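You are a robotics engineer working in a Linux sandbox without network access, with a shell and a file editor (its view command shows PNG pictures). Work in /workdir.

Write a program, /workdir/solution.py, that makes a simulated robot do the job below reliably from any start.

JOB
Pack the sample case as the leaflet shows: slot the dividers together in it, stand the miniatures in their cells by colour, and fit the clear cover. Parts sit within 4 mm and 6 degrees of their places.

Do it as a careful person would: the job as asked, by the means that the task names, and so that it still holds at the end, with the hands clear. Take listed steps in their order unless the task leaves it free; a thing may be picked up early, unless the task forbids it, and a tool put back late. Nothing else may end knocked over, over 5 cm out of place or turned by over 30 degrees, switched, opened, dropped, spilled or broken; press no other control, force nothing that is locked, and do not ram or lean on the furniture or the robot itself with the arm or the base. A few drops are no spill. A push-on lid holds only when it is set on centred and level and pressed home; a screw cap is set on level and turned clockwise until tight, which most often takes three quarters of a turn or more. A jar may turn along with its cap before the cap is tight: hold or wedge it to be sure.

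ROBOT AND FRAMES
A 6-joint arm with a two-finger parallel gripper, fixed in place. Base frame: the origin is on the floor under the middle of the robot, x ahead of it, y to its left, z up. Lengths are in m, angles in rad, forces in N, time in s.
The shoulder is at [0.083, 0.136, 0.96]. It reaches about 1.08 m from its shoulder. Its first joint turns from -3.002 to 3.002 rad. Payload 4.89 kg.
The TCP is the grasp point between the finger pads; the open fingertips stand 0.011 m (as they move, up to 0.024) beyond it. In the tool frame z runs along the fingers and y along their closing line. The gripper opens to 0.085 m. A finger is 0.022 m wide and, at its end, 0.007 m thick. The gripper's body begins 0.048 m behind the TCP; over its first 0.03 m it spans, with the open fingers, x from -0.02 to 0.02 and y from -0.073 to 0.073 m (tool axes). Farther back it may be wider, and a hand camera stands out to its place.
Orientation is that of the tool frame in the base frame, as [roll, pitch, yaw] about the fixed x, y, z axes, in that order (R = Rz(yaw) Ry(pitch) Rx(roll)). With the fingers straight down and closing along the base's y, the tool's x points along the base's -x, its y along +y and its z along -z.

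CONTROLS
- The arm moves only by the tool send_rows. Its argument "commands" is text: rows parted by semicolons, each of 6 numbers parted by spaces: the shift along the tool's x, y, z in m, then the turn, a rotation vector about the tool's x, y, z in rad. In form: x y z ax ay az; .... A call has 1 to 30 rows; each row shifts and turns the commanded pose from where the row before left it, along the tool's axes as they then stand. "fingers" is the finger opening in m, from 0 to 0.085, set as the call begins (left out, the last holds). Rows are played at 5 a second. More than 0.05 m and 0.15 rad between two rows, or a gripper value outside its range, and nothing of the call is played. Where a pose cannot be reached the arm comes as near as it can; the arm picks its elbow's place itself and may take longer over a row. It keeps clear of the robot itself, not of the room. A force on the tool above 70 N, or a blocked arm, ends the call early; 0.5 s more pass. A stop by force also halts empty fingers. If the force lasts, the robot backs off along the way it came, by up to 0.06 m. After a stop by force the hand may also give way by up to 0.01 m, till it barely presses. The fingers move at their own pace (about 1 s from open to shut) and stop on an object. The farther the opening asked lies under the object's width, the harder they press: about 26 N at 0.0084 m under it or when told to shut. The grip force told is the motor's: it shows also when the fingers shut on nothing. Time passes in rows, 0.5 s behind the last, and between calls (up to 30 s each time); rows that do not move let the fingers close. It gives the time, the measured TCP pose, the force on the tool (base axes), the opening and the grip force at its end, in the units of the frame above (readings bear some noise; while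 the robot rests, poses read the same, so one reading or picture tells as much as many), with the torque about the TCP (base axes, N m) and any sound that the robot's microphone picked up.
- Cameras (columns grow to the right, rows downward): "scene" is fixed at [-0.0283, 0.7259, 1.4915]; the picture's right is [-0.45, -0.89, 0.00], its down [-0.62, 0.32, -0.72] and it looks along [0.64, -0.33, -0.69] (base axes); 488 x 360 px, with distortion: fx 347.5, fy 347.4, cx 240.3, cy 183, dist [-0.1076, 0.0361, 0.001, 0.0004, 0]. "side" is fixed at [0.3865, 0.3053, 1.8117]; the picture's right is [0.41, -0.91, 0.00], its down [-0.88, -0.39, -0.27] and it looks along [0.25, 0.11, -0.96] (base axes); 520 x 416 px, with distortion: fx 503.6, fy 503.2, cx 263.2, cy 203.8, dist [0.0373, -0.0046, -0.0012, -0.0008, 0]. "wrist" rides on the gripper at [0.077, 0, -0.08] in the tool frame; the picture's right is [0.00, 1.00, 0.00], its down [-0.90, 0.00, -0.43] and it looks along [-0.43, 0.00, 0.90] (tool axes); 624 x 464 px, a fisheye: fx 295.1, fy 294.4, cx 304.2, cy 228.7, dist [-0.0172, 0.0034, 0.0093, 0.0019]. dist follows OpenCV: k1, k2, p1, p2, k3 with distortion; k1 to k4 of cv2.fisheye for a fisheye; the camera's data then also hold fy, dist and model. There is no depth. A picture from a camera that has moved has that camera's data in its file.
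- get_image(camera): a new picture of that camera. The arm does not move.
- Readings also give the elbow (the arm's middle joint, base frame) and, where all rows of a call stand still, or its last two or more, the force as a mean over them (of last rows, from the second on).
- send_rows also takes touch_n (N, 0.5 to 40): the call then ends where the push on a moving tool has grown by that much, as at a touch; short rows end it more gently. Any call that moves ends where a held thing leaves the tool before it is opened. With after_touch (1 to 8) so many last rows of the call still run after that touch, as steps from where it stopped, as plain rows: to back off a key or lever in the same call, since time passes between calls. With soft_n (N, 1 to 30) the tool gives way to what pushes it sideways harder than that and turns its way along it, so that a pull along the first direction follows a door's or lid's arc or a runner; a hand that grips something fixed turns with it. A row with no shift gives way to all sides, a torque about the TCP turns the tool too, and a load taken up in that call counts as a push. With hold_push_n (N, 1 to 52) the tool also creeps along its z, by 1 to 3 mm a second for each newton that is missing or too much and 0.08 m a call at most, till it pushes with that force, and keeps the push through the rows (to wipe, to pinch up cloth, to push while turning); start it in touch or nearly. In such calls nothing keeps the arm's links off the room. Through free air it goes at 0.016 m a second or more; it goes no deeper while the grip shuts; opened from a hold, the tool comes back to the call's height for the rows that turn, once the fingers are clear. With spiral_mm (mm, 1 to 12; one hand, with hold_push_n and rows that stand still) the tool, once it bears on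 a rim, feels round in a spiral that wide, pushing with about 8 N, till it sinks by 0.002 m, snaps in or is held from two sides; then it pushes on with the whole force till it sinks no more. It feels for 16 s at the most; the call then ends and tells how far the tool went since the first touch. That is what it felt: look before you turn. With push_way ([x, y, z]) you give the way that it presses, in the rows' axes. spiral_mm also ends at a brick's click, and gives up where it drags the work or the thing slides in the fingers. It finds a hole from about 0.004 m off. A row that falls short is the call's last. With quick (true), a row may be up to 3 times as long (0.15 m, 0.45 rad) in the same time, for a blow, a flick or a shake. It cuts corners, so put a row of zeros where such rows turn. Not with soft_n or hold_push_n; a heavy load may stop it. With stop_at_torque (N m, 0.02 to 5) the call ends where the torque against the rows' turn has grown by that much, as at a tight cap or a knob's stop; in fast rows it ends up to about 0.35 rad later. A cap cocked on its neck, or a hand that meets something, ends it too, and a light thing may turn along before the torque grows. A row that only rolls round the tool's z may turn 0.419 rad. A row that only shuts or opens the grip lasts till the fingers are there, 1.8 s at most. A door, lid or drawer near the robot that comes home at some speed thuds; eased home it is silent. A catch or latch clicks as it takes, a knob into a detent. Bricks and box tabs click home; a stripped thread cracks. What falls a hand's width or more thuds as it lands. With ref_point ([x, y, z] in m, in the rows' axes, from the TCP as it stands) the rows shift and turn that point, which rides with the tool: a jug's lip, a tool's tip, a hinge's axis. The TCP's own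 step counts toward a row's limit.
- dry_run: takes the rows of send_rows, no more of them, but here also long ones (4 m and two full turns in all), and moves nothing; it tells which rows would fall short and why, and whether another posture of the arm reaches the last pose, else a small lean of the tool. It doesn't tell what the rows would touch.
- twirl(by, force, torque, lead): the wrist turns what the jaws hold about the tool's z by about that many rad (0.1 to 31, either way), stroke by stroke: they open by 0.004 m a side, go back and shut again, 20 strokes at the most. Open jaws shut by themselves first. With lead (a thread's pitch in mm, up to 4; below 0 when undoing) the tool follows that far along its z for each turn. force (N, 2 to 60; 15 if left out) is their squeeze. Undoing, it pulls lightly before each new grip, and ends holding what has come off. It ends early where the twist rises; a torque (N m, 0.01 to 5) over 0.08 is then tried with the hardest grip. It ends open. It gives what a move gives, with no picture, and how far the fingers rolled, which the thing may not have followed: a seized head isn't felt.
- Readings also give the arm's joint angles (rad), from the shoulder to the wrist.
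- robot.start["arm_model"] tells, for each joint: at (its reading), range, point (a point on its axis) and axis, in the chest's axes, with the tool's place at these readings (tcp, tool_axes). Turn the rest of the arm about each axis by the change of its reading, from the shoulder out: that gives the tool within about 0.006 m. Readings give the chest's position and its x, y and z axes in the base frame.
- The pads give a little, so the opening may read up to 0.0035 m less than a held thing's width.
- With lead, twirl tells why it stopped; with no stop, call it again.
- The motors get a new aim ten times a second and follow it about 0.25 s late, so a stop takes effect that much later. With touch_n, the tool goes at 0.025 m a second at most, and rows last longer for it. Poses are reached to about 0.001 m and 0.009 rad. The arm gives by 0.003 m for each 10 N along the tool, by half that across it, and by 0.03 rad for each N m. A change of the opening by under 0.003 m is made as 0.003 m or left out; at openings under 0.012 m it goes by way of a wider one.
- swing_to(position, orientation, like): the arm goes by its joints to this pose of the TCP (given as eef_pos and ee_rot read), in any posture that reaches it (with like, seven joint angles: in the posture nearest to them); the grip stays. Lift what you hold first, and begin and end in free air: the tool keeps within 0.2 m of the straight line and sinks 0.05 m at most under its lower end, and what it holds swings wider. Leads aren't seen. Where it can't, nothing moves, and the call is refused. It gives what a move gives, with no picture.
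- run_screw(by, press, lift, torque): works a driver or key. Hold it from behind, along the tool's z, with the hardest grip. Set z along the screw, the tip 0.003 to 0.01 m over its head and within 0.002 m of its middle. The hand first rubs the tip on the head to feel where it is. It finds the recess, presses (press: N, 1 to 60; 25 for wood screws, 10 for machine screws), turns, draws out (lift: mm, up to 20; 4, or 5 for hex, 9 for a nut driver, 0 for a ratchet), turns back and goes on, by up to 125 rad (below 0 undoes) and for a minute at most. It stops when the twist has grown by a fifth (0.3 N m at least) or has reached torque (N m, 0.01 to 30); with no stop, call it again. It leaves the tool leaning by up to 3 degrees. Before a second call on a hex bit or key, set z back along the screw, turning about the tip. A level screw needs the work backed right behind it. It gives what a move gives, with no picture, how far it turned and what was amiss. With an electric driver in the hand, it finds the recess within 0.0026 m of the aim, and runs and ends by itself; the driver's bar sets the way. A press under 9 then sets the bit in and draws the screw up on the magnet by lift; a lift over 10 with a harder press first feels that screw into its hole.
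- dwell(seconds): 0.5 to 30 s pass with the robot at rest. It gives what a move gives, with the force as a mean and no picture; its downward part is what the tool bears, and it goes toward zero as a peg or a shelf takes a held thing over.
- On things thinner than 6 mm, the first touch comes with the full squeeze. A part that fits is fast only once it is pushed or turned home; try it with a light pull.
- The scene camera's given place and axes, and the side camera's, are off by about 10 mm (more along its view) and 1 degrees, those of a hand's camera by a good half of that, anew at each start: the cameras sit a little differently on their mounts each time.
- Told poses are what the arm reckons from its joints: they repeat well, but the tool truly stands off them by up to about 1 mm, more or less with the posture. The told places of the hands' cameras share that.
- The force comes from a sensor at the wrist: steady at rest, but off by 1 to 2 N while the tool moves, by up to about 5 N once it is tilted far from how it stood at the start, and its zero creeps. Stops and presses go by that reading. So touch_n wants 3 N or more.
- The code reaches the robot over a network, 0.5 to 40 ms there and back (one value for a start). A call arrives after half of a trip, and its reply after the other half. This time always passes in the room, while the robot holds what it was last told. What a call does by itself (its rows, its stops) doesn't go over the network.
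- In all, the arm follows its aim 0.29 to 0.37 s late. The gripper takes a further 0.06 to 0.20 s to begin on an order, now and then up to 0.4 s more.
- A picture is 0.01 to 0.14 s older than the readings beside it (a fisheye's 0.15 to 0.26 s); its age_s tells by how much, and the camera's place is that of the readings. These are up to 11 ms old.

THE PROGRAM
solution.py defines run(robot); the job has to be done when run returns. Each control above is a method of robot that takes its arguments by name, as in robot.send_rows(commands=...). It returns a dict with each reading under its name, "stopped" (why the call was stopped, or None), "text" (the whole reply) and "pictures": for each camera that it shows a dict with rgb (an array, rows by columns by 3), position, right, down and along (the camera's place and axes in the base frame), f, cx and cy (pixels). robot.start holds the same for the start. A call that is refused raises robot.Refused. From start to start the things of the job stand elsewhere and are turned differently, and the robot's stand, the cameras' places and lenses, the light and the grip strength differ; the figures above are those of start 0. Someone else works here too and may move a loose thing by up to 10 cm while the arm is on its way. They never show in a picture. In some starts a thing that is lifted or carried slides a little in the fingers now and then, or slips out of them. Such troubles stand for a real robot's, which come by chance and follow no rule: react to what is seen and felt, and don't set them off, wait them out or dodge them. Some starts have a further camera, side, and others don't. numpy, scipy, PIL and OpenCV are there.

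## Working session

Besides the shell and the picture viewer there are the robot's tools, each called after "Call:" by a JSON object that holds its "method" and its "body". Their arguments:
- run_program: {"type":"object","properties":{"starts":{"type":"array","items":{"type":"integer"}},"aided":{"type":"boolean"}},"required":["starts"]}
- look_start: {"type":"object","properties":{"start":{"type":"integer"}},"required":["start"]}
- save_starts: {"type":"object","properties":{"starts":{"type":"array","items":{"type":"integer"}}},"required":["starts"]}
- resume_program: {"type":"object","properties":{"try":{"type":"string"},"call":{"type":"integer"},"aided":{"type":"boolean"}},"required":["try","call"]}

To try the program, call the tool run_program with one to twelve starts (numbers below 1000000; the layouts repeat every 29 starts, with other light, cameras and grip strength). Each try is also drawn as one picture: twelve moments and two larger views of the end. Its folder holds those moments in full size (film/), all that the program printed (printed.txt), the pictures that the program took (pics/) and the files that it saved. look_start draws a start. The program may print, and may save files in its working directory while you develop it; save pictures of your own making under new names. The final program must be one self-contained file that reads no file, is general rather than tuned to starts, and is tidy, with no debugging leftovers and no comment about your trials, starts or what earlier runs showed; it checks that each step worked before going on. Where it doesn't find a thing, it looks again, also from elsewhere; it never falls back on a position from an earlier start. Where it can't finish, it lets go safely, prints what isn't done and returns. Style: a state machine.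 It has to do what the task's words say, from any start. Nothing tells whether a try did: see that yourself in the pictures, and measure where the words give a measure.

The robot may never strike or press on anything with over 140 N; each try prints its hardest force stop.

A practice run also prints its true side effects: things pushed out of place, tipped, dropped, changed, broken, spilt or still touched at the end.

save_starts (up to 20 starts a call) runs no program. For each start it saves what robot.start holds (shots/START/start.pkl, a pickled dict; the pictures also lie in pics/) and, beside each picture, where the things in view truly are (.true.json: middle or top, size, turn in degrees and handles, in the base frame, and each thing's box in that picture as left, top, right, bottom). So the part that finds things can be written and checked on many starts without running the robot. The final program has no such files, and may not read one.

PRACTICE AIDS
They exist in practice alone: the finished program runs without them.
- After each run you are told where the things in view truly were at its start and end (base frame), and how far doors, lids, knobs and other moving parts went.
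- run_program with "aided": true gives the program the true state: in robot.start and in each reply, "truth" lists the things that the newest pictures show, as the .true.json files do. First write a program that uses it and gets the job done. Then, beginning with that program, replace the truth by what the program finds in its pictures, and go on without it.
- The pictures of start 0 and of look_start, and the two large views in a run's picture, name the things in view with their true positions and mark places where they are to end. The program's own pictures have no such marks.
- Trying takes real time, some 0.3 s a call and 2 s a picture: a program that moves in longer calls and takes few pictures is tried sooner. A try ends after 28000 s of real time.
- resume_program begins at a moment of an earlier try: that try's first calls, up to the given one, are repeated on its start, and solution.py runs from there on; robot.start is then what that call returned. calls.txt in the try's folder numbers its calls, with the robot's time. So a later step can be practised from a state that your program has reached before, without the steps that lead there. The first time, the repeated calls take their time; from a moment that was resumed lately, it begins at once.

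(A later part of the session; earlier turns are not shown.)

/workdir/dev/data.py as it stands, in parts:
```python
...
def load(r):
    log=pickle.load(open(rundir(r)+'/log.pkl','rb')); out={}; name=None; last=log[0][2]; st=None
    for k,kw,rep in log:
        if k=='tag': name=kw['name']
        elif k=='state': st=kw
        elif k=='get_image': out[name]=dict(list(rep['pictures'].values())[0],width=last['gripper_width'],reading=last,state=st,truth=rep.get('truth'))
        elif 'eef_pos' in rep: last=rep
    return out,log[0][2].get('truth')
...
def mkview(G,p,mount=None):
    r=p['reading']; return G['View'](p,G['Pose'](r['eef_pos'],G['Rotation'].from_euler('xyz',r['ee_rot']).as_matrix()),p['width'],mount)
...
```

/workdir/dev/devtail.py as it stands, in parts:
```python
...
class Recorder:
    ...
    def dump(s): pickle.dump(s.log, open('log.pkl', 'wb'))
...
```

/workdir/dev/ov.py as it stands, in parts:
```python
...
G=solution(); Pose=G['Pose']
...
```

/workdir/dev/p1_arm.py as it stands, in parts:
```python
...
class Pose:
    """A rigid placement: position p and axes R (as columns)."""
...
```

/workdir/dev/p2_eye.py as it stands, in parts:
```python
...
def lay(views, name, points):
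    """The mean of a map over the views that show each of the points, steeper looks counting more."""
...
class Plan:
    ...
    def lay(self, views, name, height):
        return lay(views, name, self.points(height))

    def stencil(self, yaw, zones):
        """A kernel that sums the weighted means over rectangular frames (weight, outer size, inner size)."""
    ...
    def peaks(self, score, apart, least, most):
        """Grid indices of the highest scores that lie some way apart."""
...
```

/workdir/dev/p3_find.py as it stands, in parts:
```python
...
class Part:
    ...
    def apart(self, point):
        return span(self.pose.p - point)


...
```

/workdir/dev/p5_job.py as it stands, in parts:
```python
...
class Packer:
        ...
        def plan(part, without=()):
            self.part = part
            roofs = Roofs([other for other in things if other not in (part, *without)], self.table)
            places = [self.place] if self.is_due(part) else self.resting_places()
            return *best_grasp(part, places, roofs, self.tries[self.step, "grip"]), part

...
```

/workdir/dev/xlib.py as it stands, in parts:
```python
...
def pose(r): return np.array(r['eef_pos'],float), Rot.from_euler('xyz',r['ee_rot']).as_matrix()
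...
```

View /workdir/tmp/a.png

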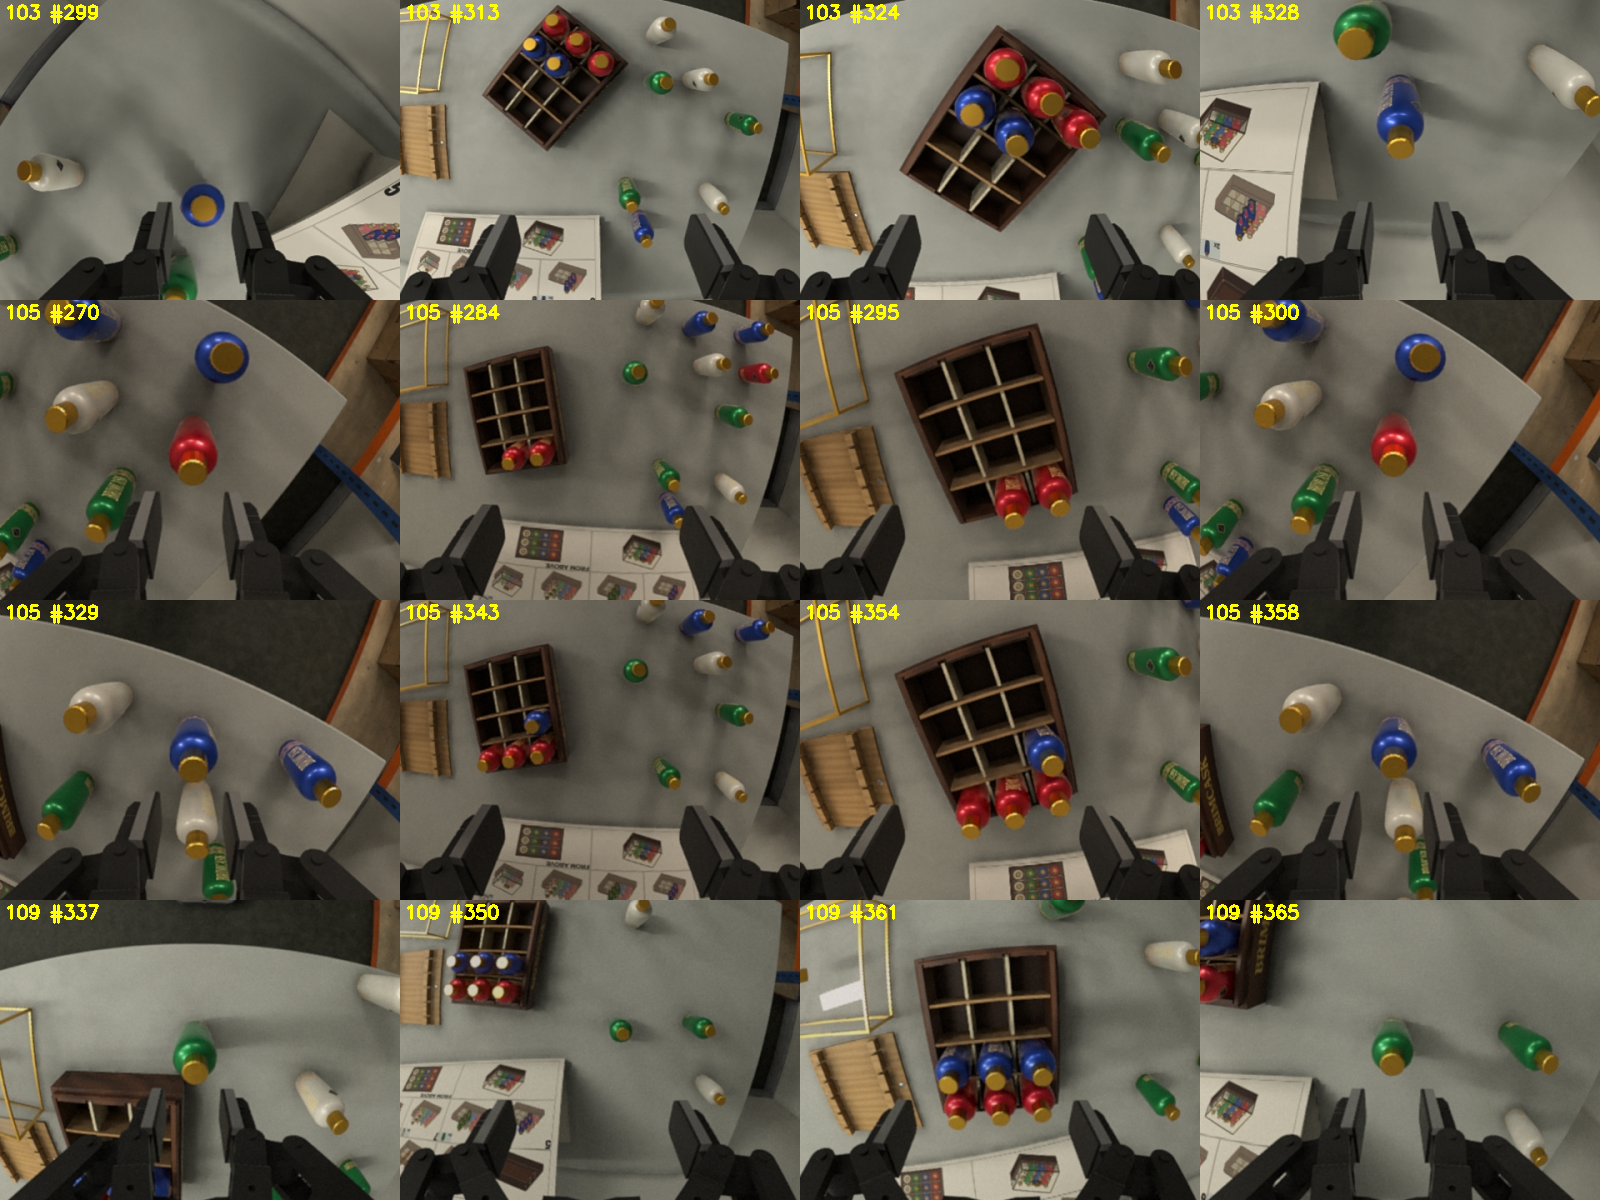

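View /workdir/tmp/b.png

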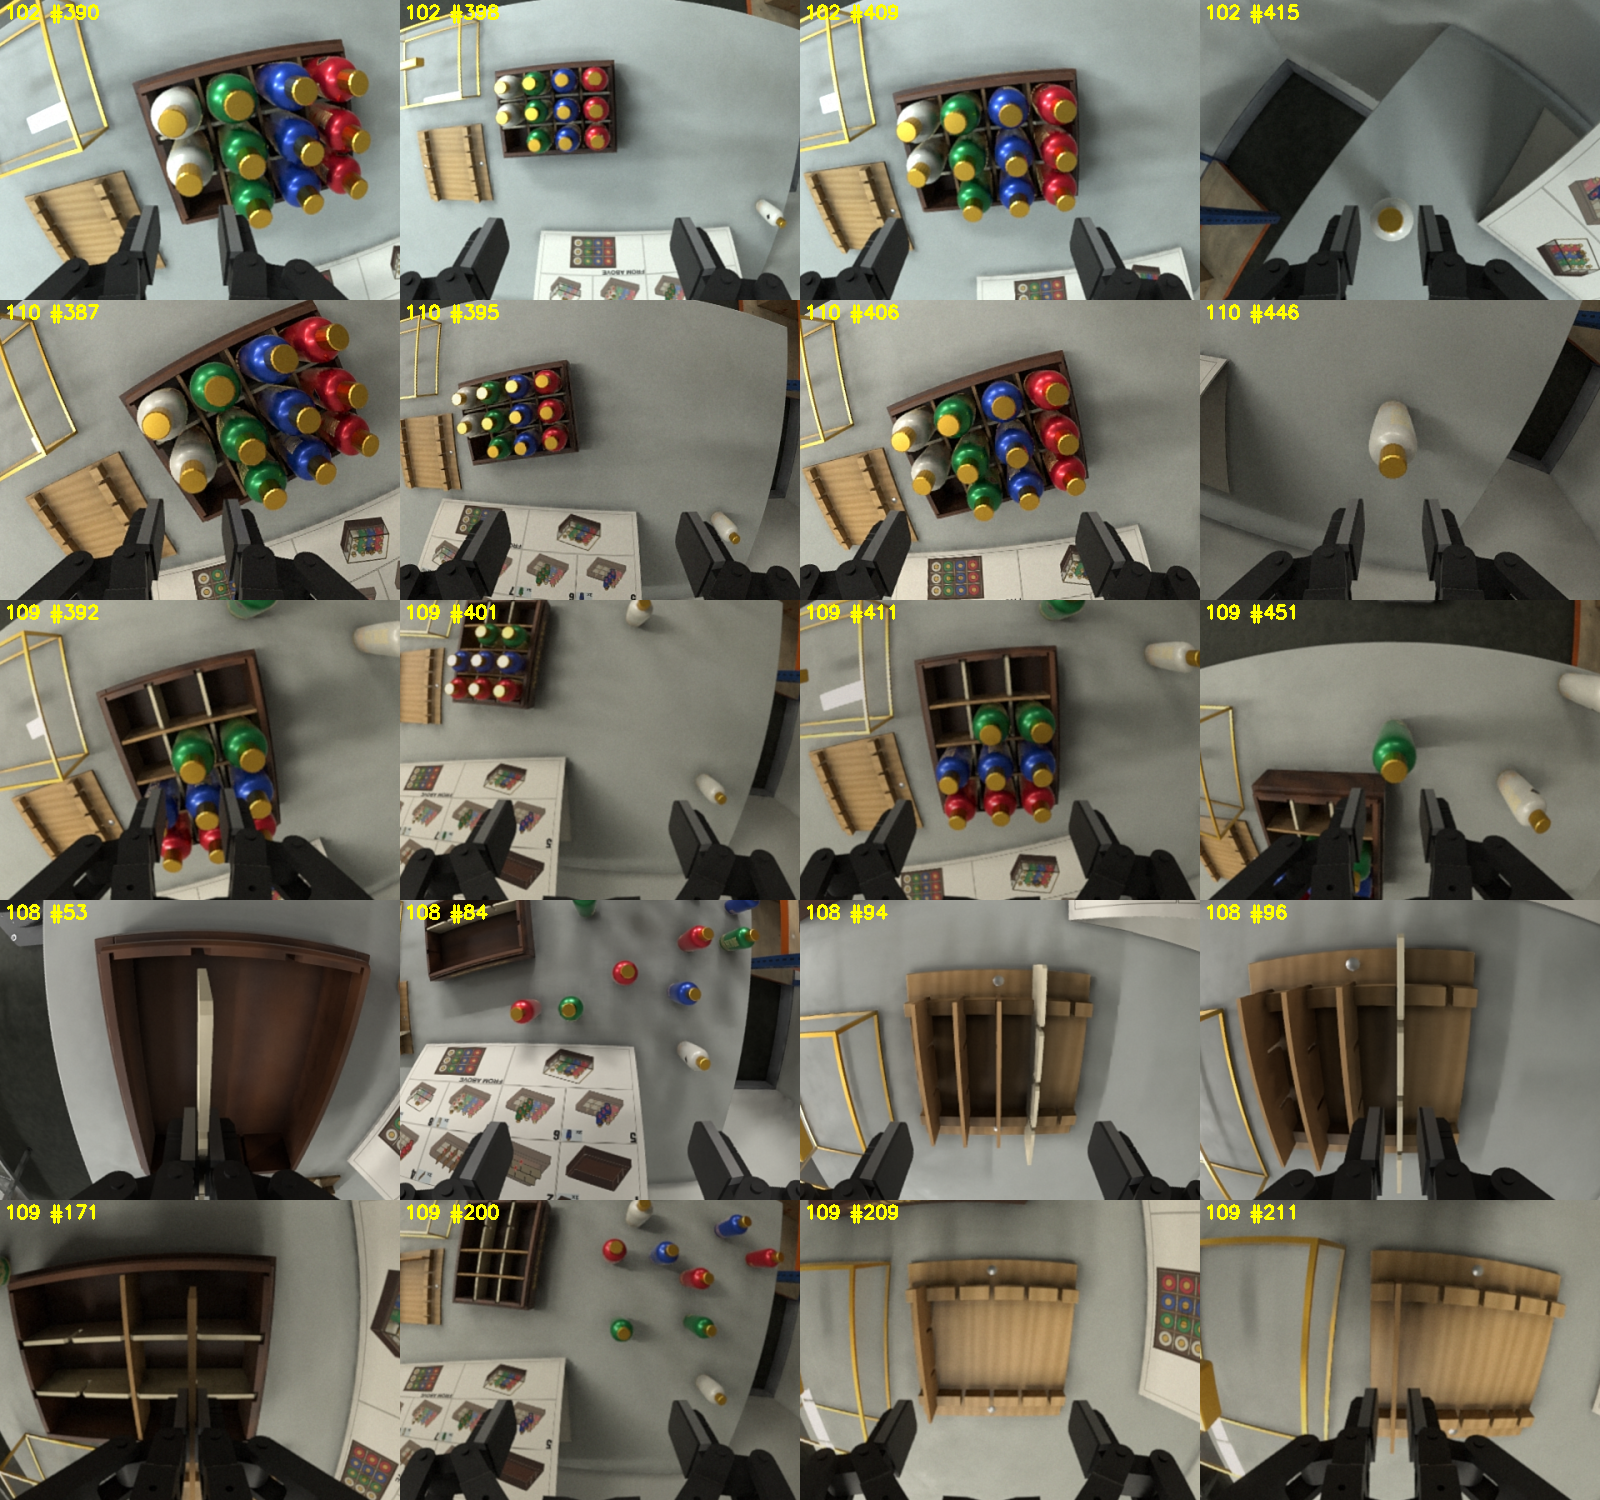

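```bash
cd /workdir; ls dev tmp | head -150; cat dev/ov.py 2>/dev/null || cat tmp/ov.py; cat dev/devtail.py; sed -n 1652,1672p solution.py
```

```text
dev:
build.sh
cal0.npy
data.py
devtail.py
e.py
ed.py
ends.py
f.sh
fit0.py
geo.py
inj.sh
mk.sh
mont.py
mounts.pkl
n.sh
ov.py
p1_arm.py
p2_eye.py
p3_find.py
p3b_fallen.py
p4_old.py
p4_plan.py
p5_job.py
p5_old.py
res.py
sh.py
slides.py
stop.sh
t1.py
t10.py
t11.py
t12.py
t13.py
t14.py
t15.py
t16.py
t17.py
t18.py
t19.py
t2.py
t20.py
t21.py
t22.py
t23.py
t24.py
t25.py
t26.py
t27.py
t28.py
t29.py
t3.py
t30.py
t31.py
t32.py
t33.py
t34.py
t35.py
t36.py
t37.py
t38.py
t39.py
t4.py
t40.py
t41.py
t42.py
t43.py
t44.py
t45.py
t46.py
t47.py
t48.py
t49.py
t5.py
t50.py
t51.py
t52.py
t53.py
t54.py
t55.py
t56.py
t57.py
t58.py
t59.py
t6.py
t60.py
t61.py
t62.py
t63.py
t64.py
t65.py
t66.py
t67.py
t68.py
t69.py
t7.py
t70.py
t71.py
t72.py
t73.py
t74.py
t75.py
t76.py
t77.py
t8.py
t9.py
tab.py
v1.py
v2.py
x_data.py
x_div.py
xlib.py

tmp:
a.png
b.png
base48.txt
c.png
ev.py
ev2.py
fallen.pkl
fallen_true.pkl
layouts.pkl
lying.pkl
meas.py
negs.pkl
notes.txt
p1_arm_v032.py
p1_arm_v039.py
p2_eye_v026.py
p2_eye_v032.py
p2_eye_v039.py
p2_v020.py
p2_v022.py
p3_find_v026.py
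p3_find_v032.py
p3_find_v039.py
p3_v020.py
p3b_fallen_v026.py
p3b_fallen_v032.py
p3b_fallen_v039.py
p3b_v020.py
p3b_v022.py
p4_plan_v026.py
p4_plan_v032.py
p4_plan_v035.py
p4_plan_v039.py
p4_v020.py
p4_v022.py
p5_job_v026.py
from data import *
G=solution(); Pose=G['Pose']
def overlay(p,parts,scale=1.5,crop=None,v=None):
    v=v or sview(G,p); im=cv2.resize(bgr(p),None,fx=scale,fy=scale,interpolation=cv2.INTER_CUBIC)
    for pose,pieces in parts:
        _,px,n=G['outline'](v,pose,pieces,spacing=5)
        for q in px: cv2.circle(im,(int((q[0]+.5)*scale),int((q[1]+.5)*scale)),1,(0,255,0),-1)
    if crop: im=np.ascontiguousarray(im[int(crop[1]*scale):int(crop[3]*scale),int(crop[0]*scale):int(crop[2]*scale)])
    return im
def pics(run,state,step=None):
    P,_=load(run); return [dict(p,k=k) for k,p in P.items() if p['state']['name']==state and (step is None or p['state']['step']==step)]
def truecase(p):
    o=[o for o in p['truth'] if o['name']=='sample case'][0]; return Pose.level([*o['centre'][:2],0.74],o['yaw']*np.pi/180)
def save(ims,cols,scale=1): cv2.imwrite('/workdir/tmp/a.png',mont(ims,cols,scale))
def edges(p,v,pose,look,scale=2,reach=4,crop=None,gain=1.6):
    im=cv2.resize(np.clip((bgr(p)/255.)**0.7*255*1.0,0,255).astype(np.uint8),None,fx=scale,fy=scale,interpolation=cv2.INTER_CUBIC)
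    _,px,n=G['outline'](v,pose,look.pieces,spacing=4)
    off,found=G['find_edges'](v,look.contrast,px,n,reach,look.least)
    for q,m,o,f in zip(px,n,off,found):
        c=(0,0,255) if not f else (0,255,0) if abs(o)<1 else (0,255,255); a=q+(o*m if f else 0)
        cv2.circle(im,(int((a[0]+.5)*scale),int((a[1]+.5)*scale)),1,c,-1)
    if crop is None:
        lo=np.maximum(px.min(0)-15,0).astype(int); hi=(px.max(0)+15).astype(int); crop=(*lo,*hi)
    return np.ascontiguousarray(im[int(crop[1]*scale):int(crop[3]*scale),int(crop[0]*scale):int(crop[2]*scale)])


# ======== development only
import pickle, time, traceback
INJECT=[]; SALT=0
STOP=99
ROWS=14
GATHER=False
ONLY=False
_first=[]
np.set_printoptions(suppress=True,linewidth=200,precision=2)
_notes=open('notes.txt','a')
def note(*a): print(*a,file=_notes,flush=True)
class Recorder:
    def __init__(s, robot):
        s._r = robot; s.start = robot.start; s.Refused = robot.Refused; s.log = [('start', {}, robot.start)]; s.n = 0; s.state=''; s.pics=0
    def __getattr__(s, name):
        f = getattr(s._r, name)
        def call(**kw):
            if name=='get_image': s.pics+=1; s.tag('%d'%s.pics); note('  PIC',s.pics)
            r = f(**kw); s.n += 1; s.log.append((name, kw, r))
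            if 'eef_pos' in r:
                snd=[l for l in r['text'].split('\n') if any(w in l.lower() for w in ('sound','heard','click','thud'))]
                note('  #%d'%s.n,'t%.0f'%r['clock'],kw.get('commands','').count(';')+1,{k:v for k,v in kw.items() if k!='commands'} or '',np.round(np.array(r['eef_pos'])*1e3,1),'F',np.array(r.get('mean force',r['ft_force'])),'w%.1f'%(r['gripper_width']*1e3),(r['stopped'] or '')[:70],*snd)
            return r
        return call
    def tag(s, name, **kw): s.log.append(('tag', dict(kw, name=name), None))
    def dump(s): pickle.dump(s.log, open('log.pkl', 'wb'))
_fit=fit
def fit(views,pose,looks,*a,**k):
    r=_fit(views,pose,looks,*a,**k); name=[n for n,l in LOOKS.items() if l is looks]; d=pose.to(r.pose)*1e3
    if name!=['red']: note('    fit',name and name[0],'%.2f'%r.support,r.spots,np.round(d,1),'sp',np.round(r.spread[:2]*1e3,2))
    return r
def _wrap(name):
    f=getattr(Packer,name)
    def g(s,*a,**k):
        r=f(s,*a,**k); note('    %s ->'%name,'%.1f mm'%(r*1e3) if isinstance(r,float) else r); return r
    setattr(Packer,name,g)
for _n in ('ease_down','cover_has_moved'): _wrap(_n)
_fm=find_miniatures
def find_miniatures(views,centre,radius):
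    r=_fm(views,centre,radius); note('    minis',[(p.kind[0],tuple(np.round((p.pose.p-centre)[:2]*1e3,1).tolist())) for p in sorted(r,key=lambda p:p.apart(centre))[:3]],len(r)); return r
_seq=[]
def _state(name):
    f=getattr(Packer,name)
    def g(s):
        note('STATE',name,s.step,s.part and s.part.kind); _seq.append((name,s.step))
        P=lambda p:p and (p.p,p.R)
        s.robot.log.append(('state',dict(name=name,step=s.step,hold=P(s.hold),mount=P(s.mount),case=s.case and P(s.case.pose),seat=P(s.seat),table=s.table,kind=s.part and s.part.kind,done=set(s.done),loose=[(p.kind,P(p.pose),p.astray) for p in s.loose],part=s.part and P(s.part.pose),rack=s.rack and P(s.rack.pose)),None))
        if GATHER and name=='take_stock' and s.step is not None:
            T=[o for k,kw,r in s.robot.log[-30:] if k=='get_image' for o in r['truth'] if 'divider' in o['name']]
            known=[p for p in s.things() if p.kind in DIVIDERS]
            o=max(T,key=lambda o:min([np.linalg.norm(p.middle-o['centre']) for p in known])); print({k:v for k,v in o.items() if k not in('box','size')})
            s.robot.log.append(('state',dict([kw for k,kw,r in s.robot.log if k=='state'][-1],name='gather',lost=o),None))
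            s.look_around(np.array(o['centre']),0); raise GiveUp('GATHER')
        if name=='approach' and (s.step>=STOP or (ONLY and not _drops and _first and _first[0] in s.done)): raise GiveUp('STOP')
        if name=='carry' and s.step in _drops and (s.squared==_drops[s.step][1]): 
            _now.append(_drops.pop(s.step)[0])
            if s.step==17 and _more: _drops[17]=(_more.pop(),False)
        return f(s)
    setattr(Packer,name,g)
_drops={}; _now=[]; _more=[]
_play=Arm.play
def _injected(s,poses,**o):
    if not _now: return _play(s,poses,**o)
    k=max(1,min(len(poses)-3,int(_now.pop()*min(len(poses),ROWS)))); note('  INJECT drop at row',k,'of',len(poses))
    _play(s,poses[:k]) and _play(s,poses[k:k+3],fingers=0.05); _play(s,[s.aim],fingers=0.0); return False
Arm.play=_injected
_ff=find_fallen_miniature
def find_fallen_miniature(views,cap,roofs,*a):
    p,sc=_ff(views,cap,roofs,*a); (len(a[0])==1 and sc<0.25) or note('    fallen',p.kind,'%.2f'%sc,'cap',np.round(cap*1e3),'mid',np.round(p.pose([0,0,.049])*1e3),'tilt %.0f'%np.degrees(np.arccos(p.pose.R[2,2]))); return p,sc
_fc=find_fallen_cover
def find_fallen_cover(*a):
    p=_fc(*a); note('    fallen cover',p and (np.round(p.pose.p*1e3),'tilt %.0f'%np.degrees(np.arccos(p.pose.R[2,2])),p.astray)); return p
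_fd=find_fallen_divider
def find_fallen_divider(views,part,*a):
    kind=part.kind; p,sc=_fd(views,part,*a); T=[o for o in (_R[0].log[-1][2] or {}).get('truth',[]) if kind in o['name']]
    o=min(T,key=lambda o:np.linalg.norm(p.middle-o['centre']),default=None)
    note('    fallen',kind,'%.2f'%sc,np.round(p.middle*1e3),'tilt %.0f'%np.degrees(np.arccos(p.pose.R[2,2])),*(('err',np.round((p.middle-o['centre'])*1e3,1),'true tilt',o.get('tilt',0)) if o else ())); return p,sc
_R=[]
_bg=best_grasp
def best_grasp(part,places,roofs,misses=0):
    g,l=_bg(part,places,roofs,misses)
    if l>0 or part.astray: note('    grasp lack %.1f'%(l*1e3),'thick %.0f'%(g.thickness*1e3),'tilt %.0f'%np.degrees(np.arccos(-g.hand.R[2,2])),'phi %.0f'%np.degrees(np.arccos(-g.hold.R[2,2])),'slant %.2f'%g.hand.R[2,1],'extra %.0f'%(g.extra*1e3),'at',np.round(g.hold.inverse()([0,0,fingertip(g.thickness)])*1e3))
    return g,l
_src=[n for n,f in vars(Packer).items() if callable(f) and f.__code__.co_argcount==1 and n not in ('work','packed','things','roofs','to_do','resting_places','free_slots','free_spots','ledges','holding','look','cover_has_moved','let_go','withdraw') and f.__name__!='g']
for _n in _src: _state(_n)
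RESUME='gASVkQ8AAAAAAAB9lCiMBG5hbWWUjAZjaG9vc2WUjARzdGVwlEsBjARob2xklE6MBW1vdW50lIwWbnVtcHkuX2NvcmUubXVsdGlhcnJheZSMDF9yZWNvbnN0cnVjdJSTlIwFbnVtcHmUjAduZGFycmF5lJOUSwCFlEMBYpSHlFKUKEsBSwOFlGgJjAVkdHlwZZSTlIwCZjiUiYiHlFKUKEsDjAE8lE5OTkr/////Sv////9LAHSUYolDGJ+5PRFv07I/3UT/zmTHfL/kZKSUHaW0v5R0lGJoCGgLSwCFlGgNh5RSlChLAUsDSwOGlGgViUNIyyVfIzOCgr8dC/re9/Tsv5ZbVhO9O9u/brfYhJ7/7z+9Z5VhY62Dv/Dq37hCYkq/e+TdmxKGa79H7a+iiDvbv6xVdcJV9ew/lHSUYoaUjARjYXNllGgIaAtLAIWUaA2HlFKUKEsBSwOFlGgViUMY+vNIJHzY5T/wBkPDyZbfP/EaiI7NrOc/lHSUYmgIaAtLAIWUaA2HlFKUKEsBSwNLA4aUaBWJQ0ijNf3VY97vPz0zxtd1Kre/AAAAAAAAAAA9M8bXdSq3P6I1/dVj3u8/AAAAAAAAAAAAAAAAAAAAAAAAAAAAAAAAAAAAAAAA8D+UdJRihpSMBHNlYXSUaAhoC0sAhZRoDYeUUpQoSwFLA4WUaBWJQxiE6wAZLcjlP5bsCu/gfuA/meHTxVbu5z+UdJRiaAhoC0sAhZRoDYeUUpQoSwFLA0sDhpRoFYlDSKM1/dVj3u+/NDPG13Uqtz8AAAAAAAAAADQzxtd1Kre/ojX91WPe778AAAAAAAAAAAAAAAAAAAAAAAAAAAAAAAAAAAAAAADwP5R0lGKGlIwFdGFibGWUaAaMBnNjYWxhcpSTlGgSjAJmOJSJiIeUUpQoSwNoFk5OTkr/////Sv////9LAHSUYkMI8RqIjs2s5z+UhpRSlIwEa2luZJSMBGxvbmeUjARkb25llI+UKEsAkIwFbG9vc2WUXZQojAVjb3ZlcpRoCGgLSwCFlGgNh5RSlChLAUsDhZRoFYlDGDYgVwVtuuk/zYCr06MTwj+G3DGt6rTnP5R0lGJoCGgLSwCFlGgNh5RSlChLAUsDSwOGlGgViUNIkili9xYi6b+8ebBTWM7jv9iEBOntLXs/ZqXFoObN4z+aTTNSSCLpv0OtGFdXo4G/E0xGGTiXhT8pJLUDS8Vlvy6uFA2E/+8/lHSUYoaUiYeUjAVzaG9ydJRoCGgLSwCFlGgNh5RSlChLAUsDhZRoFYlDGESCHtYtZ+0/IQYRbCUY0j/v7wB49N3nP5R0lGJoCGgLSwCFlGgNh5RSlChLAUsDSwOGlGgViUNIWUnqlu+h5r94UHIiTZ/mvwAAAAAAAAAAeFByIk2f5j9aSeqW76HmvwAAAAAAAAAAAAAAAAAAAAAAAAAAAAAAAP///////+8/lHSUYoaUiYeUaFxoCGgLSwCFlGgNh5RSlChLAUsDhZRoFYlDGFj21GbXuOw/zJtlPVS90D/v7wB49N3nP5R0lGJoCGgLSwCFlGgNh5RSlChLAUsDSwOGlGgViUNIXPE4/7Gf5r+XDiDEiqHmvwAAAAAAAAAAlw4gxIqh5j9d8Tj/sZ/mvwAAAAAAAAAAAAAAAAAAAAAAAAAAAAAAAP///////+8/lHSUYoaUiYeUaFxoCGgLSwCFlGgNh5RSlChLAUsDhZRoFYlDGGfUVTKBCuw/eKVtyejDzj/v7wB49N3nP5R0lGJoCGgLSwCFlGgNh5RSlChLAUsDSwOGlGgViUNI8VbI/qim5r8PM9kwkprmvwAAAAAAAAAADzPZMJKa5j/yVsj+qKbmvwAAAAAAAAAAAAAAAAAAAAAAAAAAAAAAAP///////+8/lHSUYoaUiYeUjAVncmVlbpRoCGgLSwCFlGgNh5RSlChLAUsDhZRoFYlDGHRQYSp+ktY/I0kPzhXd5j/xGoiOzaznP5R0lGJoCGgLSwCFlGgNh5RSlChLAUsDSwOGlGgViUNIAAAAAAAA8D8AAAAAAAAAAAAAAAAAAAAAAAAAAAAAAAAAAAAAAADwPwAAAAAAAAAAAAAAAAAAAAAAAAAAAAAAAAAAAAAAAPA/lHSUYoaUiYeUaIdoCGgLSwCFlGgNh5RSlChLAUsDhZRoFYlDGEYFoJi0NuA/6hDip82u2j/xGoiOzaznP5R0lGJoCGgLSwCFlGgNh5RSlChLAUsDSwOGlGgViUNIAAAAAAAA8D8AAAAAAAAAAAAAAAAAAAAAAAAAAAAAAAAAAAAAAADwPwAAAAAAAAAAAAAAAAAAAAAAAAAAAAAAAAAAAAAAAPA/lHSUYoaUiYeUjANyZWSUaAhoC0sAhZRoDYeUUpQo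SwFLA4WUaBWJQxjnmK14ngbgP2UYi6NoY+Q/8RqIjs2s5z+UdJRiaAhoC0sAhZRoDYeUUpQoSwFLA0sDhpRoFYlDSAAAAAAAAPA/AAAAAAAAAAAAAAAAAAAAAAAAAAAAAAAAAAAAAAAA8D8AAAAAAAAAAAAAAAAAAAAAAAAAAAAAAAAAAAAAAADwP5R0lGKGlImHlGiHaAhoC0sAhZRoDYeUUpQoSwFLA4WUaBWJQxjDnFaidI3iP8SpVudYzeQ/8RqIjs2s5z+UdJRiaAhoC0sAhZRoDYeUUpQoSwFLA0sDhpRoFYlDSAAAAAAAAPA/AAAAAAAAAAAAAAAAAAAAAAAAAAAAAAAAAAAAAAAA8D8AAAAAAAAAAAAAAAAAAAAAAAAAAAAAAAAAAAAAAADwP5R0lGKGlImHlGikaAhoC0sAhZRoDYeUUpQoSwFLA4WUaBWJQxi5Qzm8njjcP0MF8puzq+U/8RqIjs2s5z+UdJRiaAhoC0sAhZRoDYeUUpQoSwFLA0sDhpRoFYlDSAAAAAAAAPA/AAAAAAAAAAAAAAAAAAAAAAAAAAAAAAAAAAAAAAAA8D8AAAAAAAAAAAAAAAAAAAAAAAAAAAAAAAAAAAAAAADwP5R0lGKGlImHlGikaAhoC0sAhZRoDYeUUpQoSwFLA4WUaBWJQxjiiDNVQJjTP1Bmr5ZPBeU/8RqIjs2s5z+UdJRiaAhoC0sAhZRoDYeUUpQoSwFLA0sDhpRoFYlDSAAAAAAAAPA/AAAAAAAAAAAAAAAAAAAAAAAAAAAAAAAAAAAAAAAA8D8AAAAAAAAAAAAAAAAAAAAAAAAAAAAAAAAAAAAAAADwP5R0lGKGlImHlIwFd2hpdGWUaAhoC0sAhZRoDYeUUpQoSwFLA4WUaBWJQxhQu6XRe5LdPwTlVPJiut8/8RqIjs2s5z+UdJRiaAhoC0sAhZRoDYeUUpQoSwFLA0sDhpRoFYlDSAAAAAAAAPA/AAAAAAAAAAAAAAAAAAAAAAAAAAAAAAAAAAAAAAAA8D8AAAAAAAAAAAAAAAAAAAAAAAAAAAAAAAAAAAAAAADwP5R0lGKGlImHlGjdaAhoC0sAhZRoDYeUUpQoSwFLA4WUaBWJQxjG3KCKKR7aPy3iBsPCPdw/8RqIjs2s5z+UdJRiaAhoC0sAhZRoDYeUUpQoSwFLA0sDhpRoFYlDSAAAAAAAAPA/AAAAAAAAAAAAAAAAAAAAAAAAAAAAAAAAAAAAAAAA8D8AAAAAAAAAAAAAAAAAAAAAAAAAAAAAAAAAAAAAAADwP5R0lGKGlImHlIwEYmx1ZZRoCGgLSwCFlGgNh5RSlChLAUsDhZRoFYlDGP7YBGBRveA/K1QaFpNH4j/xGoiOzaznP5R0lGJoCGgLSwCFlGgNh5RSlChLAUsDSwOGlGgViUNIAAAAAAAA8D8AAAAAAAAAAAAAAAAAAAAAAAAAAAAAAAAAAAAAAADwPwAAAAAAAAAAAAAAAAAAAAAAAAAAAAAAAAAAAAAAAPA/lHSUYoaUiYeUaPpoCGgLSwCFlGgNh5RSlChLAUsDhZRoFYlDGBijQre0U9g/bTKtuyNA4T/xGoiOzaznP5R0lGJoCGgLSwCFlGgNh5RSlChLAUsDSwOGlGgViUNIAAAAAAAA8D8AAAAAAAAAAAAAAAAAAAAAAAAAAAAAAAAAAAAAAADwPwAAAAAAAAAAAAAAAAAAAAAAAAAAAAAAAAAAAAAAAPA/lHSUYoaUiYeUaPpoCGgLSwCFlGgNh5RSlChLAUsDhZRoFYlDGOFlffHnftM/2iBFNi/Q4T/xGoiOzaznP5R0lGJoCGgLSwCFlGgNh5RSlChLAUsDSwOGlGgViUNIAAAAAAAA8D8AAAAAAAAAAAAAAAAAAAAAAAAAAAAAAAAAAAAAAADwPwAAAAAAAAAAAAAAAAAAAAAAAAAAAAAAAAAAAAAAAPA/lHSUYoaUiYeUaEhoCGgLSwCFlGgNh5RSlChLAUsDhZRoFYlDGKW9wRcmU+0/PnlYqDXN0z8FNBE2PL3sP5R0lGJoCGgLSwCFlGgNh5RSlChLAUsDSwOGlGgViUNIHu3Dsd745D95HxgGrnTmv+6r4n7N4NE/VUcaNfKM5b9CUHuSYbvmv82YaOCbLcq/vmqH6aTi1T9Uo903ybGrv2oV+wZiBe6/lHSUYoaUiIeUZYwEcGFydJRoCGgLSwCFlGgNh5RSlChLAUsDhZRoFYlDGNo5gJWoxO4/Y9mIUOvO1D/v7wB49N3nP5R0lGJoCGgLSwCFlGgNh5RSlChLAUsDSwOGlGgViUNIuPxGU1yh5r9xIH1z4J/mvwAAAAAAAAAAciB9c+Cf5j+2/EZTXKHmvwAAAAAAAAAAAAAAAAAAAAAAAAAAAAAAAP//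/////+8/lHSUYoaUjARyYWNrlGgIaAtLAIWUaA2HlFKUKEsBSwOFlGgViUMYRIIe1i1n7T8fBhFsJRjSP/EaiI7NrOc/lHSUYmgIaAtLAIWUaA2HlFKUKEsBSwNLA4aUaBWJQ0grwKM4nqDmvxC3WpSeoOa/AAAAAAAAAAAQt1qUnqDmPyvAozieoOa/AAAAAAAAAAAAAAAAAAAAAAAAAAAAAAAA////////7z+UdJRihpR1XZQoaAhoC0sAhZRoDYeUUpQoSwFLA4WUaBWJQxgrfPvsTNXlP/3YM3HJit8/8RqIjs2s5z+UdJRiaFBoimiYaKdotWjDaNFo4GjuaP1qCwEAAGoZAQAAZX2UKIwIcG9zaXRpb26UaAhoC0sAhZRoDYeUUpQoSwFLA4WUaBWJQxgFNBE2PL3uP+LplbIMccy/p+hILv8h+D+UdJRijAVhbG9uZ5RoCGgLSwCFlGgNh5RSlChLAUsDhZRoFYlDGFCNl24Sg9S/owG8BRIU5T/xY8xdS8jlv5R0lGJ1h5Qu'
def _resumed(robot):
    import base64
    st,first,scene=pickle.loads(base64.b64decode(RESUME)); P=lambda p:p and Pose(*p)
    robot.start=dict(robot.start,pictures={'scene':scene}); K=Packer(robot)
    K.mount=P(st['mount']); K.case=Part('case',P(st['case'])); K.rack=Part('rack',P(st['rack'])); K.done=st['done']; K.loose=[Part(k,P(p),a) for k,p,a in st['loose']]; K.middle[2]=st['table']; K.step=st['step']; K.first_places=first; K.lost_at=[K.arm.pose.p]
    def once(): del K.survey; return K.choose
    K.survey=once; return K
def run(robot):
    robot=Recorder(robot); t=time.time(); _R.append(robot)
    rng=np.random.default_rng(int(abs(robot.start['pictures']['scene']['position'][0])*1e5)+SALT if robot.start['clock']<1 else 0)
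    for steps,n in INJECT:
        for k in rng.permutation(steps)[:n]: _drops[int(k)]=(rng.uniform(0.15,0.45 if rng.random()<0.85 or k==17 else 1.0),False)
    _more.append(rng.uniform(0.3,0.55))
    _first.extend(sorted(_drops)[-1:])
    print('drops',{k:round(v[0],2) for k,v in sorted(_drops.items())})
    if GATHER: Packer.to_do=lambda s,f=Packer.to_do: f(s)[:1]
    try: (_resumed(robot) if robot.start['clock']>1 else Packer(robot)).work()
    except Exception: note(traceback.format_exc()); print(traceback.format_exc()[-600:])
    finally: robot.dump(); robot.log.clear()
    c=collections.Counter(_seq); import resource; print('MB',resource.getrusage(0).ru_maxrss//1024,'calls',robot.n,'pics',robot.pics,'real %.0f'%(time.time()-t),'repeats',{'%s%s'%k:v for k,v in c.items() if v>1})
        if self.step is None:
            return None
        in_the_way = [part for part in self.loose
                      if part.astray and (part.kind not in COLOURS or self.in_case(part.middle, 0.04))]
        suitable = in_the_way or [part for part in self.loose if part.kind == STEPS[self.step][0]]
        if not suitable:
            return self.survey
        self.part = min(suitable, key=lambda part: (part.astray, part.apart(self.place.p)))
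        if not self.part.astray:
            return self.approach
        if self.part.kind == "cover":
            return self.size_up_cover
        return self.size_up_divider if self.part.kind in DIVIDERS else self.size_up_miniature

    def approach(self):
        """Hovers over the part and looks whether it and its neighbours are still where they were seen."""
        number, misses = self.attempt("reach the " + NAMES[self.part.kind], 14), self.tries[self.step, "grip"]
        kind, expected = self.part.kind, self.part.pose
        grasp, _ = best_grasp(self.part, [self.place], self.roofs(), misses)
        self.travel(grasp.hand.raised(HOVER + 0.012 * (number % 3)), fingers=grasp.opening)
        views = [self.look()]
```

```bash
cd /workdir/dev; cat data.py; echo ----; cat t55.py; ls /workdir/runs | awk -F_ '{print $1}' | uniq -c | tr '\n' ' '; ls /workdir/runs/039_start94; nproc
```

```text
import pickle,glob,numpy as np,cv2
from mont import mont
def rundir(r): return r if '/' in r else sorted(glob.glob('/workdir/runs/'+r))[-1]
def load(r):
    log=pickle.load(open(rundir(r)+'/log.pkl','rb')); out={}; name=None; last=log[0][2]; st=None
    for k,kw,rep in log:
        if k=='tag': name=kw['name']
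        elif k=='state': st=kw
        elif k=='get_image': out[name]=dict(list(rep['pictures'].values())[0],width=last['gripper_width'],reading=last,state=st,truth=rep.get('truth'))
        elif 'eef_pos' in rep: last=rep
    return out,log[0][2].get('truth')
SET=[2,6,10,15,18,19,24,7]
def bgr(p): return np.ascontiguousarray(p['rgb'][...,::-1])
def mkview(G,p,mount=None):
    r=p['reading']; return G['View'](p,G['Pose'](r['eef_pos'],G['Rotation'].from_euler('xyz',r['ee_rot']).as_matrix()),p['width'],mount)
np.set_printoptions(suppress=True,linewidth=200,precision=2)
def mount_of(G,s):
    m=pickle.load(open('/workdir/dev/mounts.pkl','rb'))[s]; return G['Pose'](m[0],m[1]),m[2]
def ortho(v,o,a,b,w,h,res,name=None,gain=150,grid=0.01):
    W,H=int(w/res),int(h/res); x,y=np.meshgrid((np.arange(W)-W/2+.5)*res,(np.arange(H)-H/2+.5)*res)
    px=v.pixels(np.array(o)+x[...,None]*a+y[...,None]*b)
    im=v.read(v.rgb,px) if name is None else np.dstack([v.read(v.map(name),px)]*3)
    im=np.clip(im*gain,0,255).astype(np.uint8)[...,::-1].copy()
    for k in range(-30,31):
        u=int(round(W/2+k*grid/res-.5)); t=int(round(H/2+k*grid/res-.5))
        for yy in (0,H//2,H-8): cv2.line(im,(u,yy),(u,yy+(6 if k else 14)),(0,255,255),1)
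        for xx in (0,W//2,W-8): cv2.line(im,(xx,t),(xx+(6 if k else 14),t),(0,255,255),1)
    return im

def solution():
    G={}; exec(''.join(open('/workdir/dev/'+f).read() for f in ('p1_arm.py','p2_eye.py','p3_find.py','p3b_fallen.py','p4_plan.py','p5_job.py')),G); return G
def sview(G,p):
    m=p['state']['mount']; return mkview(G,p,m and G['Pose'](*m))
def show(run,keys,cols=2,scale=1.0,crop=None):
    P,_=load(run); ims=[bgr(P[str(k)]) for k in keys]
    if crop: ims=[np.ascontiguousarray(i[crop[1]:crop[3],crop[0]:crop[2]]) for i in ims]
    cv2.imwrite('/workdir/tmp/a.png',mont(ims,cols,scale,list(keys)))
----
# offline rescue plans at recorded plan_rescue states
from ov import *
import sys,time
Part=G['Part']; P=lambda p:Pose(*p)
def states(run,name,step=None):
    log=pickle.load(open(rundir(run)+'/log.pkl','rb')); return [kw for k,kw,r in log if k=='state' and kw['name']==name and step in (None,kw['step'])]
def packer(st):
    K=G['Packer'].__new__(G['Packer']); K.case=Part('case',P(st['case'])); K.rack=Part('rack',P(st['rack'])); K.done=st['done']; K.loose=[Part(k,P(p),a) for k,p,a in st['loose']]; K.middle=np.array([0,0,st['table']]); K.step=st['step']
    K.part=min(K.loose,key=lambda p:np.linalg.norm(p.pose.p-st['part'][0])); K.tries=G['collections'].Counter(); K.first_places=[p.pose.p for p in K.things()]; return K
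def say(g,l): return 'lack %.1f thick %.0f tilt %.0f slant %.2f extra %.0f at %s'%(l*1e3,g.thickness*1e3,np.degrees(np.arccos(-g.hand.R[2,2])),g.hand.R[2,1],g.extra*1e3,np.round(g.hold.inverse()([0,0,G['fingertip'](g.thickness)])*1e3))
def why(g,K):
    roofs=K.roofs()
    for o in (g.opening+g.extra,g.thickness+.004):
        own=G['hand_points'](o); d=roofs.over(g.hand(own)); k=d.argmin(); print('      open %.0f worst %.1f at'%(o*1e3,d[k]*1e3),np.round(own[k]*1e3),'roof %.0f'%((g.hand(own[k])[2]-d[k]-K.table)*1e3),'short %.1f'%(1e3*G['shortfall'](g.hand,o,roofs,.04)),end='')
    print(' seat',np.round([1e3*G['best_seat'](K.part.kind,pl,g.hold,g.opening,roofs)[1] for pl in K.resting_places()]))
if __name__=='__main__':
  import os
  if not os.path.exists('/workdir/tmp/plans.pkl'):
    S=[(r,states(r,'plan_rescue',s)[n]) for r,s,n in (('024_start24',1,0),('024_start2',0,0),('024_start1',3,0),('024_start25',2,1),('022_start11',0,2),('023_start15',1,0))]; pickle.dump(S,open('/workdir/tmp/plans.pkl','wb'))
  for run,st in pickle.load(open('/workdir/tmp/plans.pkl','rb')):
    K=packer(st); t=time.time(); g,l=G['best_grasp'](K.part,K.resting_places(),K.roofs()); print(run,say(g,l),'%.1fs'%(time.time()-t)); why(g,K)
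     10 011      12 012       4 013      12 014       1 015      12 016       1 017       1 018      12 019      11 020      10 021      11 022      10 023       8 024       6 025       6 026       6 027       6 028       6 029       6 030      10 031      10 032       1 033       1 034       1 035       6 036       6 037       6 038      10 039      10 040 calls.txt
film
film.png
log.pkl
notes.txt
pics
printed.txt
solution.py
2
```

```bash
cd /workdir/dev; cat > t78.py <<'E'
# why are standing miniatures missed in surveys?
from ov import *
import sys,glob
ramp,UP,MM=G['ramp'],G['UP'],G['MM']
def surveys(run):
    log=pickle.load(open(run+'/log.pkl','rb')); last=log[0][2]; cur=None; out=[]; later=[]
    for k,kw,rep in log:
        if k=='state':
            if kw['name']=='survey': cur=[]; pending=cur
            else:
                cur=None
                if kw['name']=='take_stock': out.append((pending,kw))
                if kw['name']=='carry' and kw['kind'] in G['COLOURS']: later.append((len(out),kw['kind'],kw['part'][0]))
        elif k=='get_image':
            if cur is not None: cur.append(dict(list(rep['pictures'].values())[0],width=last['gripper_width'],reading=last))
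        elif k!='tag' and 'eef_pos' in rep: last=rep
    scene=log[0][2]['pictures']['scene']; eye,al=np.array(scene['position']),np.array(scene['along']); mid=eye+al*(0.74-eye[2])/al[2]
    return out,later,mid
def diag(views,spot,table):
    centre=np.array([*spot[:2],table]); plan=G['Plan'](centre,0.012,2*MM,0.05)
    gold=plan.lay(views,'gold',0.094); score=cv2.filter2D(gold,-1,plan.stencil(0,[(1,(14,14),None),(-1.5,(44,44),(32,32))]))
    index=plan.peaks(score,0.03,-1,1)[0]; guess=Pose([plan.x[index],plan.y[index],table]); near=G['steepest'](views,guess.p+.098*UP,2)
    found=G['fit'](near,guess,G['LOOKS']['red'],G['SLIDING'],(6,4,3,2))
    ring=found.pose.p+G['lathe']((15,76),(17,72))[None]
    g,c=G['each'](near,'gold',found.pose(G['CAP_FACE'][None]*[.5,.5,1]))
    return 'score %.2f support %.2f spots %d off %.1f'%(score[index],found.support,found.spots,1e3*G['span'](found.pose.p-centre)),{k:round(float(G['lay'](near,k,ring).mean()),2) for k in G['COLOURS']},'gold',(g+1-c).mean(axis=(1,2)),'steep',np.array([np.degrees(np.arccos(G['unit'](v.pose.p-guess.p-.098*UP)[2])) for v in near]),'vis',c.mean(axis=(1,2))
if __name__=='__main__':
  data=[]
  for run in sorted(glob.glob('/workdir/runs/039*')+glob.glob('/workdir/runs/032*')+glob.glob('/workdir/runs/031*')):
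    try: S,later,mid=surveys(run)
    except Exception as e: print(run,e); continue
    for n,(pics_,st) in enumerate(S):
        want=[(k,p) for m,k,p in later if m==n+1]
        if n==0: want=[(k,p) for m,k,p in later]
        data.append((run,n,pics_,st,want,mid))
  pickle.dump(data,open('/workdir/tmp/surveys.pkl','wb'))
  for run,n,pics_,st,want,mid in data:
        views=[mkview(G,p,Pose(*st['mount'])) for p in pics_]; mid=np.array([*mid[:2],st['table']])
        found=G['find_miniatures'](views,mid,0.6)
        miss=[(k,p) for k,p in want if not any(f.kind==k and f.apart(p)<0.008 for f in found)]
        print(run[-11:],n,len(views),'found',len(found),'want',len(want))
        for k,p in miss: print('    MISS',k,np.round(p[:2],3),'r %.2f'%G['span'](p-G['SHOULDER']),'mid r %.2f'%G['span'](mid-G['SHOULDER']),*diag(views,p,st['table']))
E
time python3 t78.py
```

```text
031_start68 0 7 found 12 want 12
031_start72 0 7 found 12 want 12
031_start73 0 7 found 12 want 12
    MISS white [0.48 0.95] r 1.04 mid r 0.80 score 0.91 support 0.00 spots 9 off 4.1 {'red': 0.0, 'blue': 0.0, 'green': 0.0, 'white': 0.79} gold [1.31 1.  ] steep [51.66 68.58] vis [0.65 0.  ]
031_start73 1 7 found 12 want 1
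031_start74 0 7 found 12 want 13
    MISS blue [0.62 0.82] r 0.99 mid r 0.79 score 0.91 support 0.69 spots 32 off 8.8 {'red': 0.0, 'blue': 0.63, 'green': 0.0, 'white': 0.03} gold [1.  0.9] steep [47.47 55.75] vis [1. 1.]
031_start74 1 7 found 12 want 7
031_start75 0 7 found 12 want 12
031_start75 1 7 found 12 want 12
031_start76 0 7 found 12 want 12
031_start77 0 7 found 12 want 12
031_start78 0 7 found 13 want 13
031_start78 1 7 found 13 want 11
031_start78 2 7 found 13 want 2
031_start80 0 7 found 13 want 13
031_start80 1 7 found 12 want 4
031_start81 0 7 found 11 want 12
    MISS white [0.5  0.83] r 0.94 mid r 0.62 score 0.01 support 0.00 spots 1 off 11.7 {'red': 0.0, 'blue': 0.0, 'green': 0.0, 'white': 0.71} gold [1.55 1.  ] steep [53.12 67.17] vis [0. 0.]
031_start81 1 7 found 11 want 3
031_start81 2 7 found 11 want 0
031_start81 3 14 found 12 want 1
032_start82 0 7 found 12 want 13
032_start82 1 7 found 12 want 3
032_start83 0 7 found 14 want 12
032_start84 0 7 found 12 want 12
032_start85 0 7 found 11 want 0
032_start86 0 7 found 12 want 12
032_start87 0 7 found 12 want 13
032_start87 1 7 found 12 want 6
032_start88 0 7 found 13 want 14
    MISS red [0.38 0.69] r 0.76 mid r 0.76 score 0.96 support 0.84 spots 32 off 9.2 {'red': 0.67, 'blue': 0.0, 'green': 0.0, 'white': 0.03} gold [1. 1.] steep [10.8  36.85] vis [1. 1.]
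032_start88 1 7 found 13 want 4
032_start88 2 7 found 11 want 1
032_start88 3 7 found 11 want 7
    MISS blue [0.25 0.59] r 0.62 mid r 0.76 score -0.00 support 0.00 spots 32 off 4.5 {'red': 0.0, 'blue': 0.0, 'green': 0.0, 'white': 1.0} gold [0. 0.] steep [16.05 19.41] vis [1. 1.]
032_start89 0 7 found 12 want 12
032_start90 0 7 found 12 want 12
032_start91 0 7 found 13 want 12
39_start100 0 7 found 11 want 12
    MISS white [0.45 0.38] r 0.54 mid r 0.74 score 0.67 support 0.56 spots 32 off 1.6 {'red': 0.0, 'blue': 0.0, 'green': 0.0, 'white': 1.0} gold [1.   0.01] steep [ 6.33 33.48] vis [1. 1.]
39_start100 1 7 found 9 want 0
39_start100 2 14 found 12 want 1
39_start101 0 7 found 13 want 12
039_start92 0 7 found 12 want 12
039_start93 0 7 found 12 want 14
    MISS red [0.55 0.31] r 0.58 mid r 0.67 score 0.00 support 0.00 spots 32 off 10.0 {'red': 0.0, 'blue': 0.0, 'green': 0.0, 'white': 1.0} gold [0. 0.] steep [15.09 17.09] vis [1. 1.]
039_start93 1 7 found 11 want 7
    MISS red [0.55 0.31] r 0.58 mid r 0.67 score 0.00 support 0.00 spots 32 off 10.2 {'red': 0.0, 'blue': 0.0, 'green': 0.0, 'white': 1.0} gold [0. 0.] steep [13.65 17.56] vis [1. 1.]
039_start93 2 7 found 12 want 4
039_start94 0 7 found 11 want 12
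    MISS green [0.49 0.44] r 0.61 mid r 0.80 score 0.84 support 0.50 spots 32 off 0.5 {'red': 0.0, 'blue': 0.0, 'green': 0.7, 'white': 0.15} gold [1. 0.] steep [ 6.64 34.85] vis [1. 1.]
039_start94 1 7 found 11 want 0
039_start94 2 14 found 13 want 4
039_start95 0 7 found 12 want 12
039_start96 0 7 found 14 want 12
039_start97 0 7 found 12 want 12
039_start97 1 7 found 12 want 12
039_start98 0 7 found 12 want 12
039_start99 0 7 found 12 want 13
    MISS green [0.2  0.61] r 0.63 mid r 0.66 score -0.00 support 0.00 spots 32 off 10.8 {'red': 0.0, 'blue': 0.03, 'green': 0.0, 'white': 0.87} gold [0. 0.] steep [ 0.51 37.43] vis [1. 1.]
039_start99 1 7 found 11 want 4
    MISS green [0.2  0.61] r 0.63 mid r 0.66 score 0.00 support 0.00 spots 32 off 8.9 {'red': 0.0, 'blue': 0.0, 'green': 0.0, 'white': 1.0} gold [0. 0.] steep [ 3.47 36.  ] vis [1. 1.]
real	0m52.703s
user	0m47.860s
sys	0m5.696s
```

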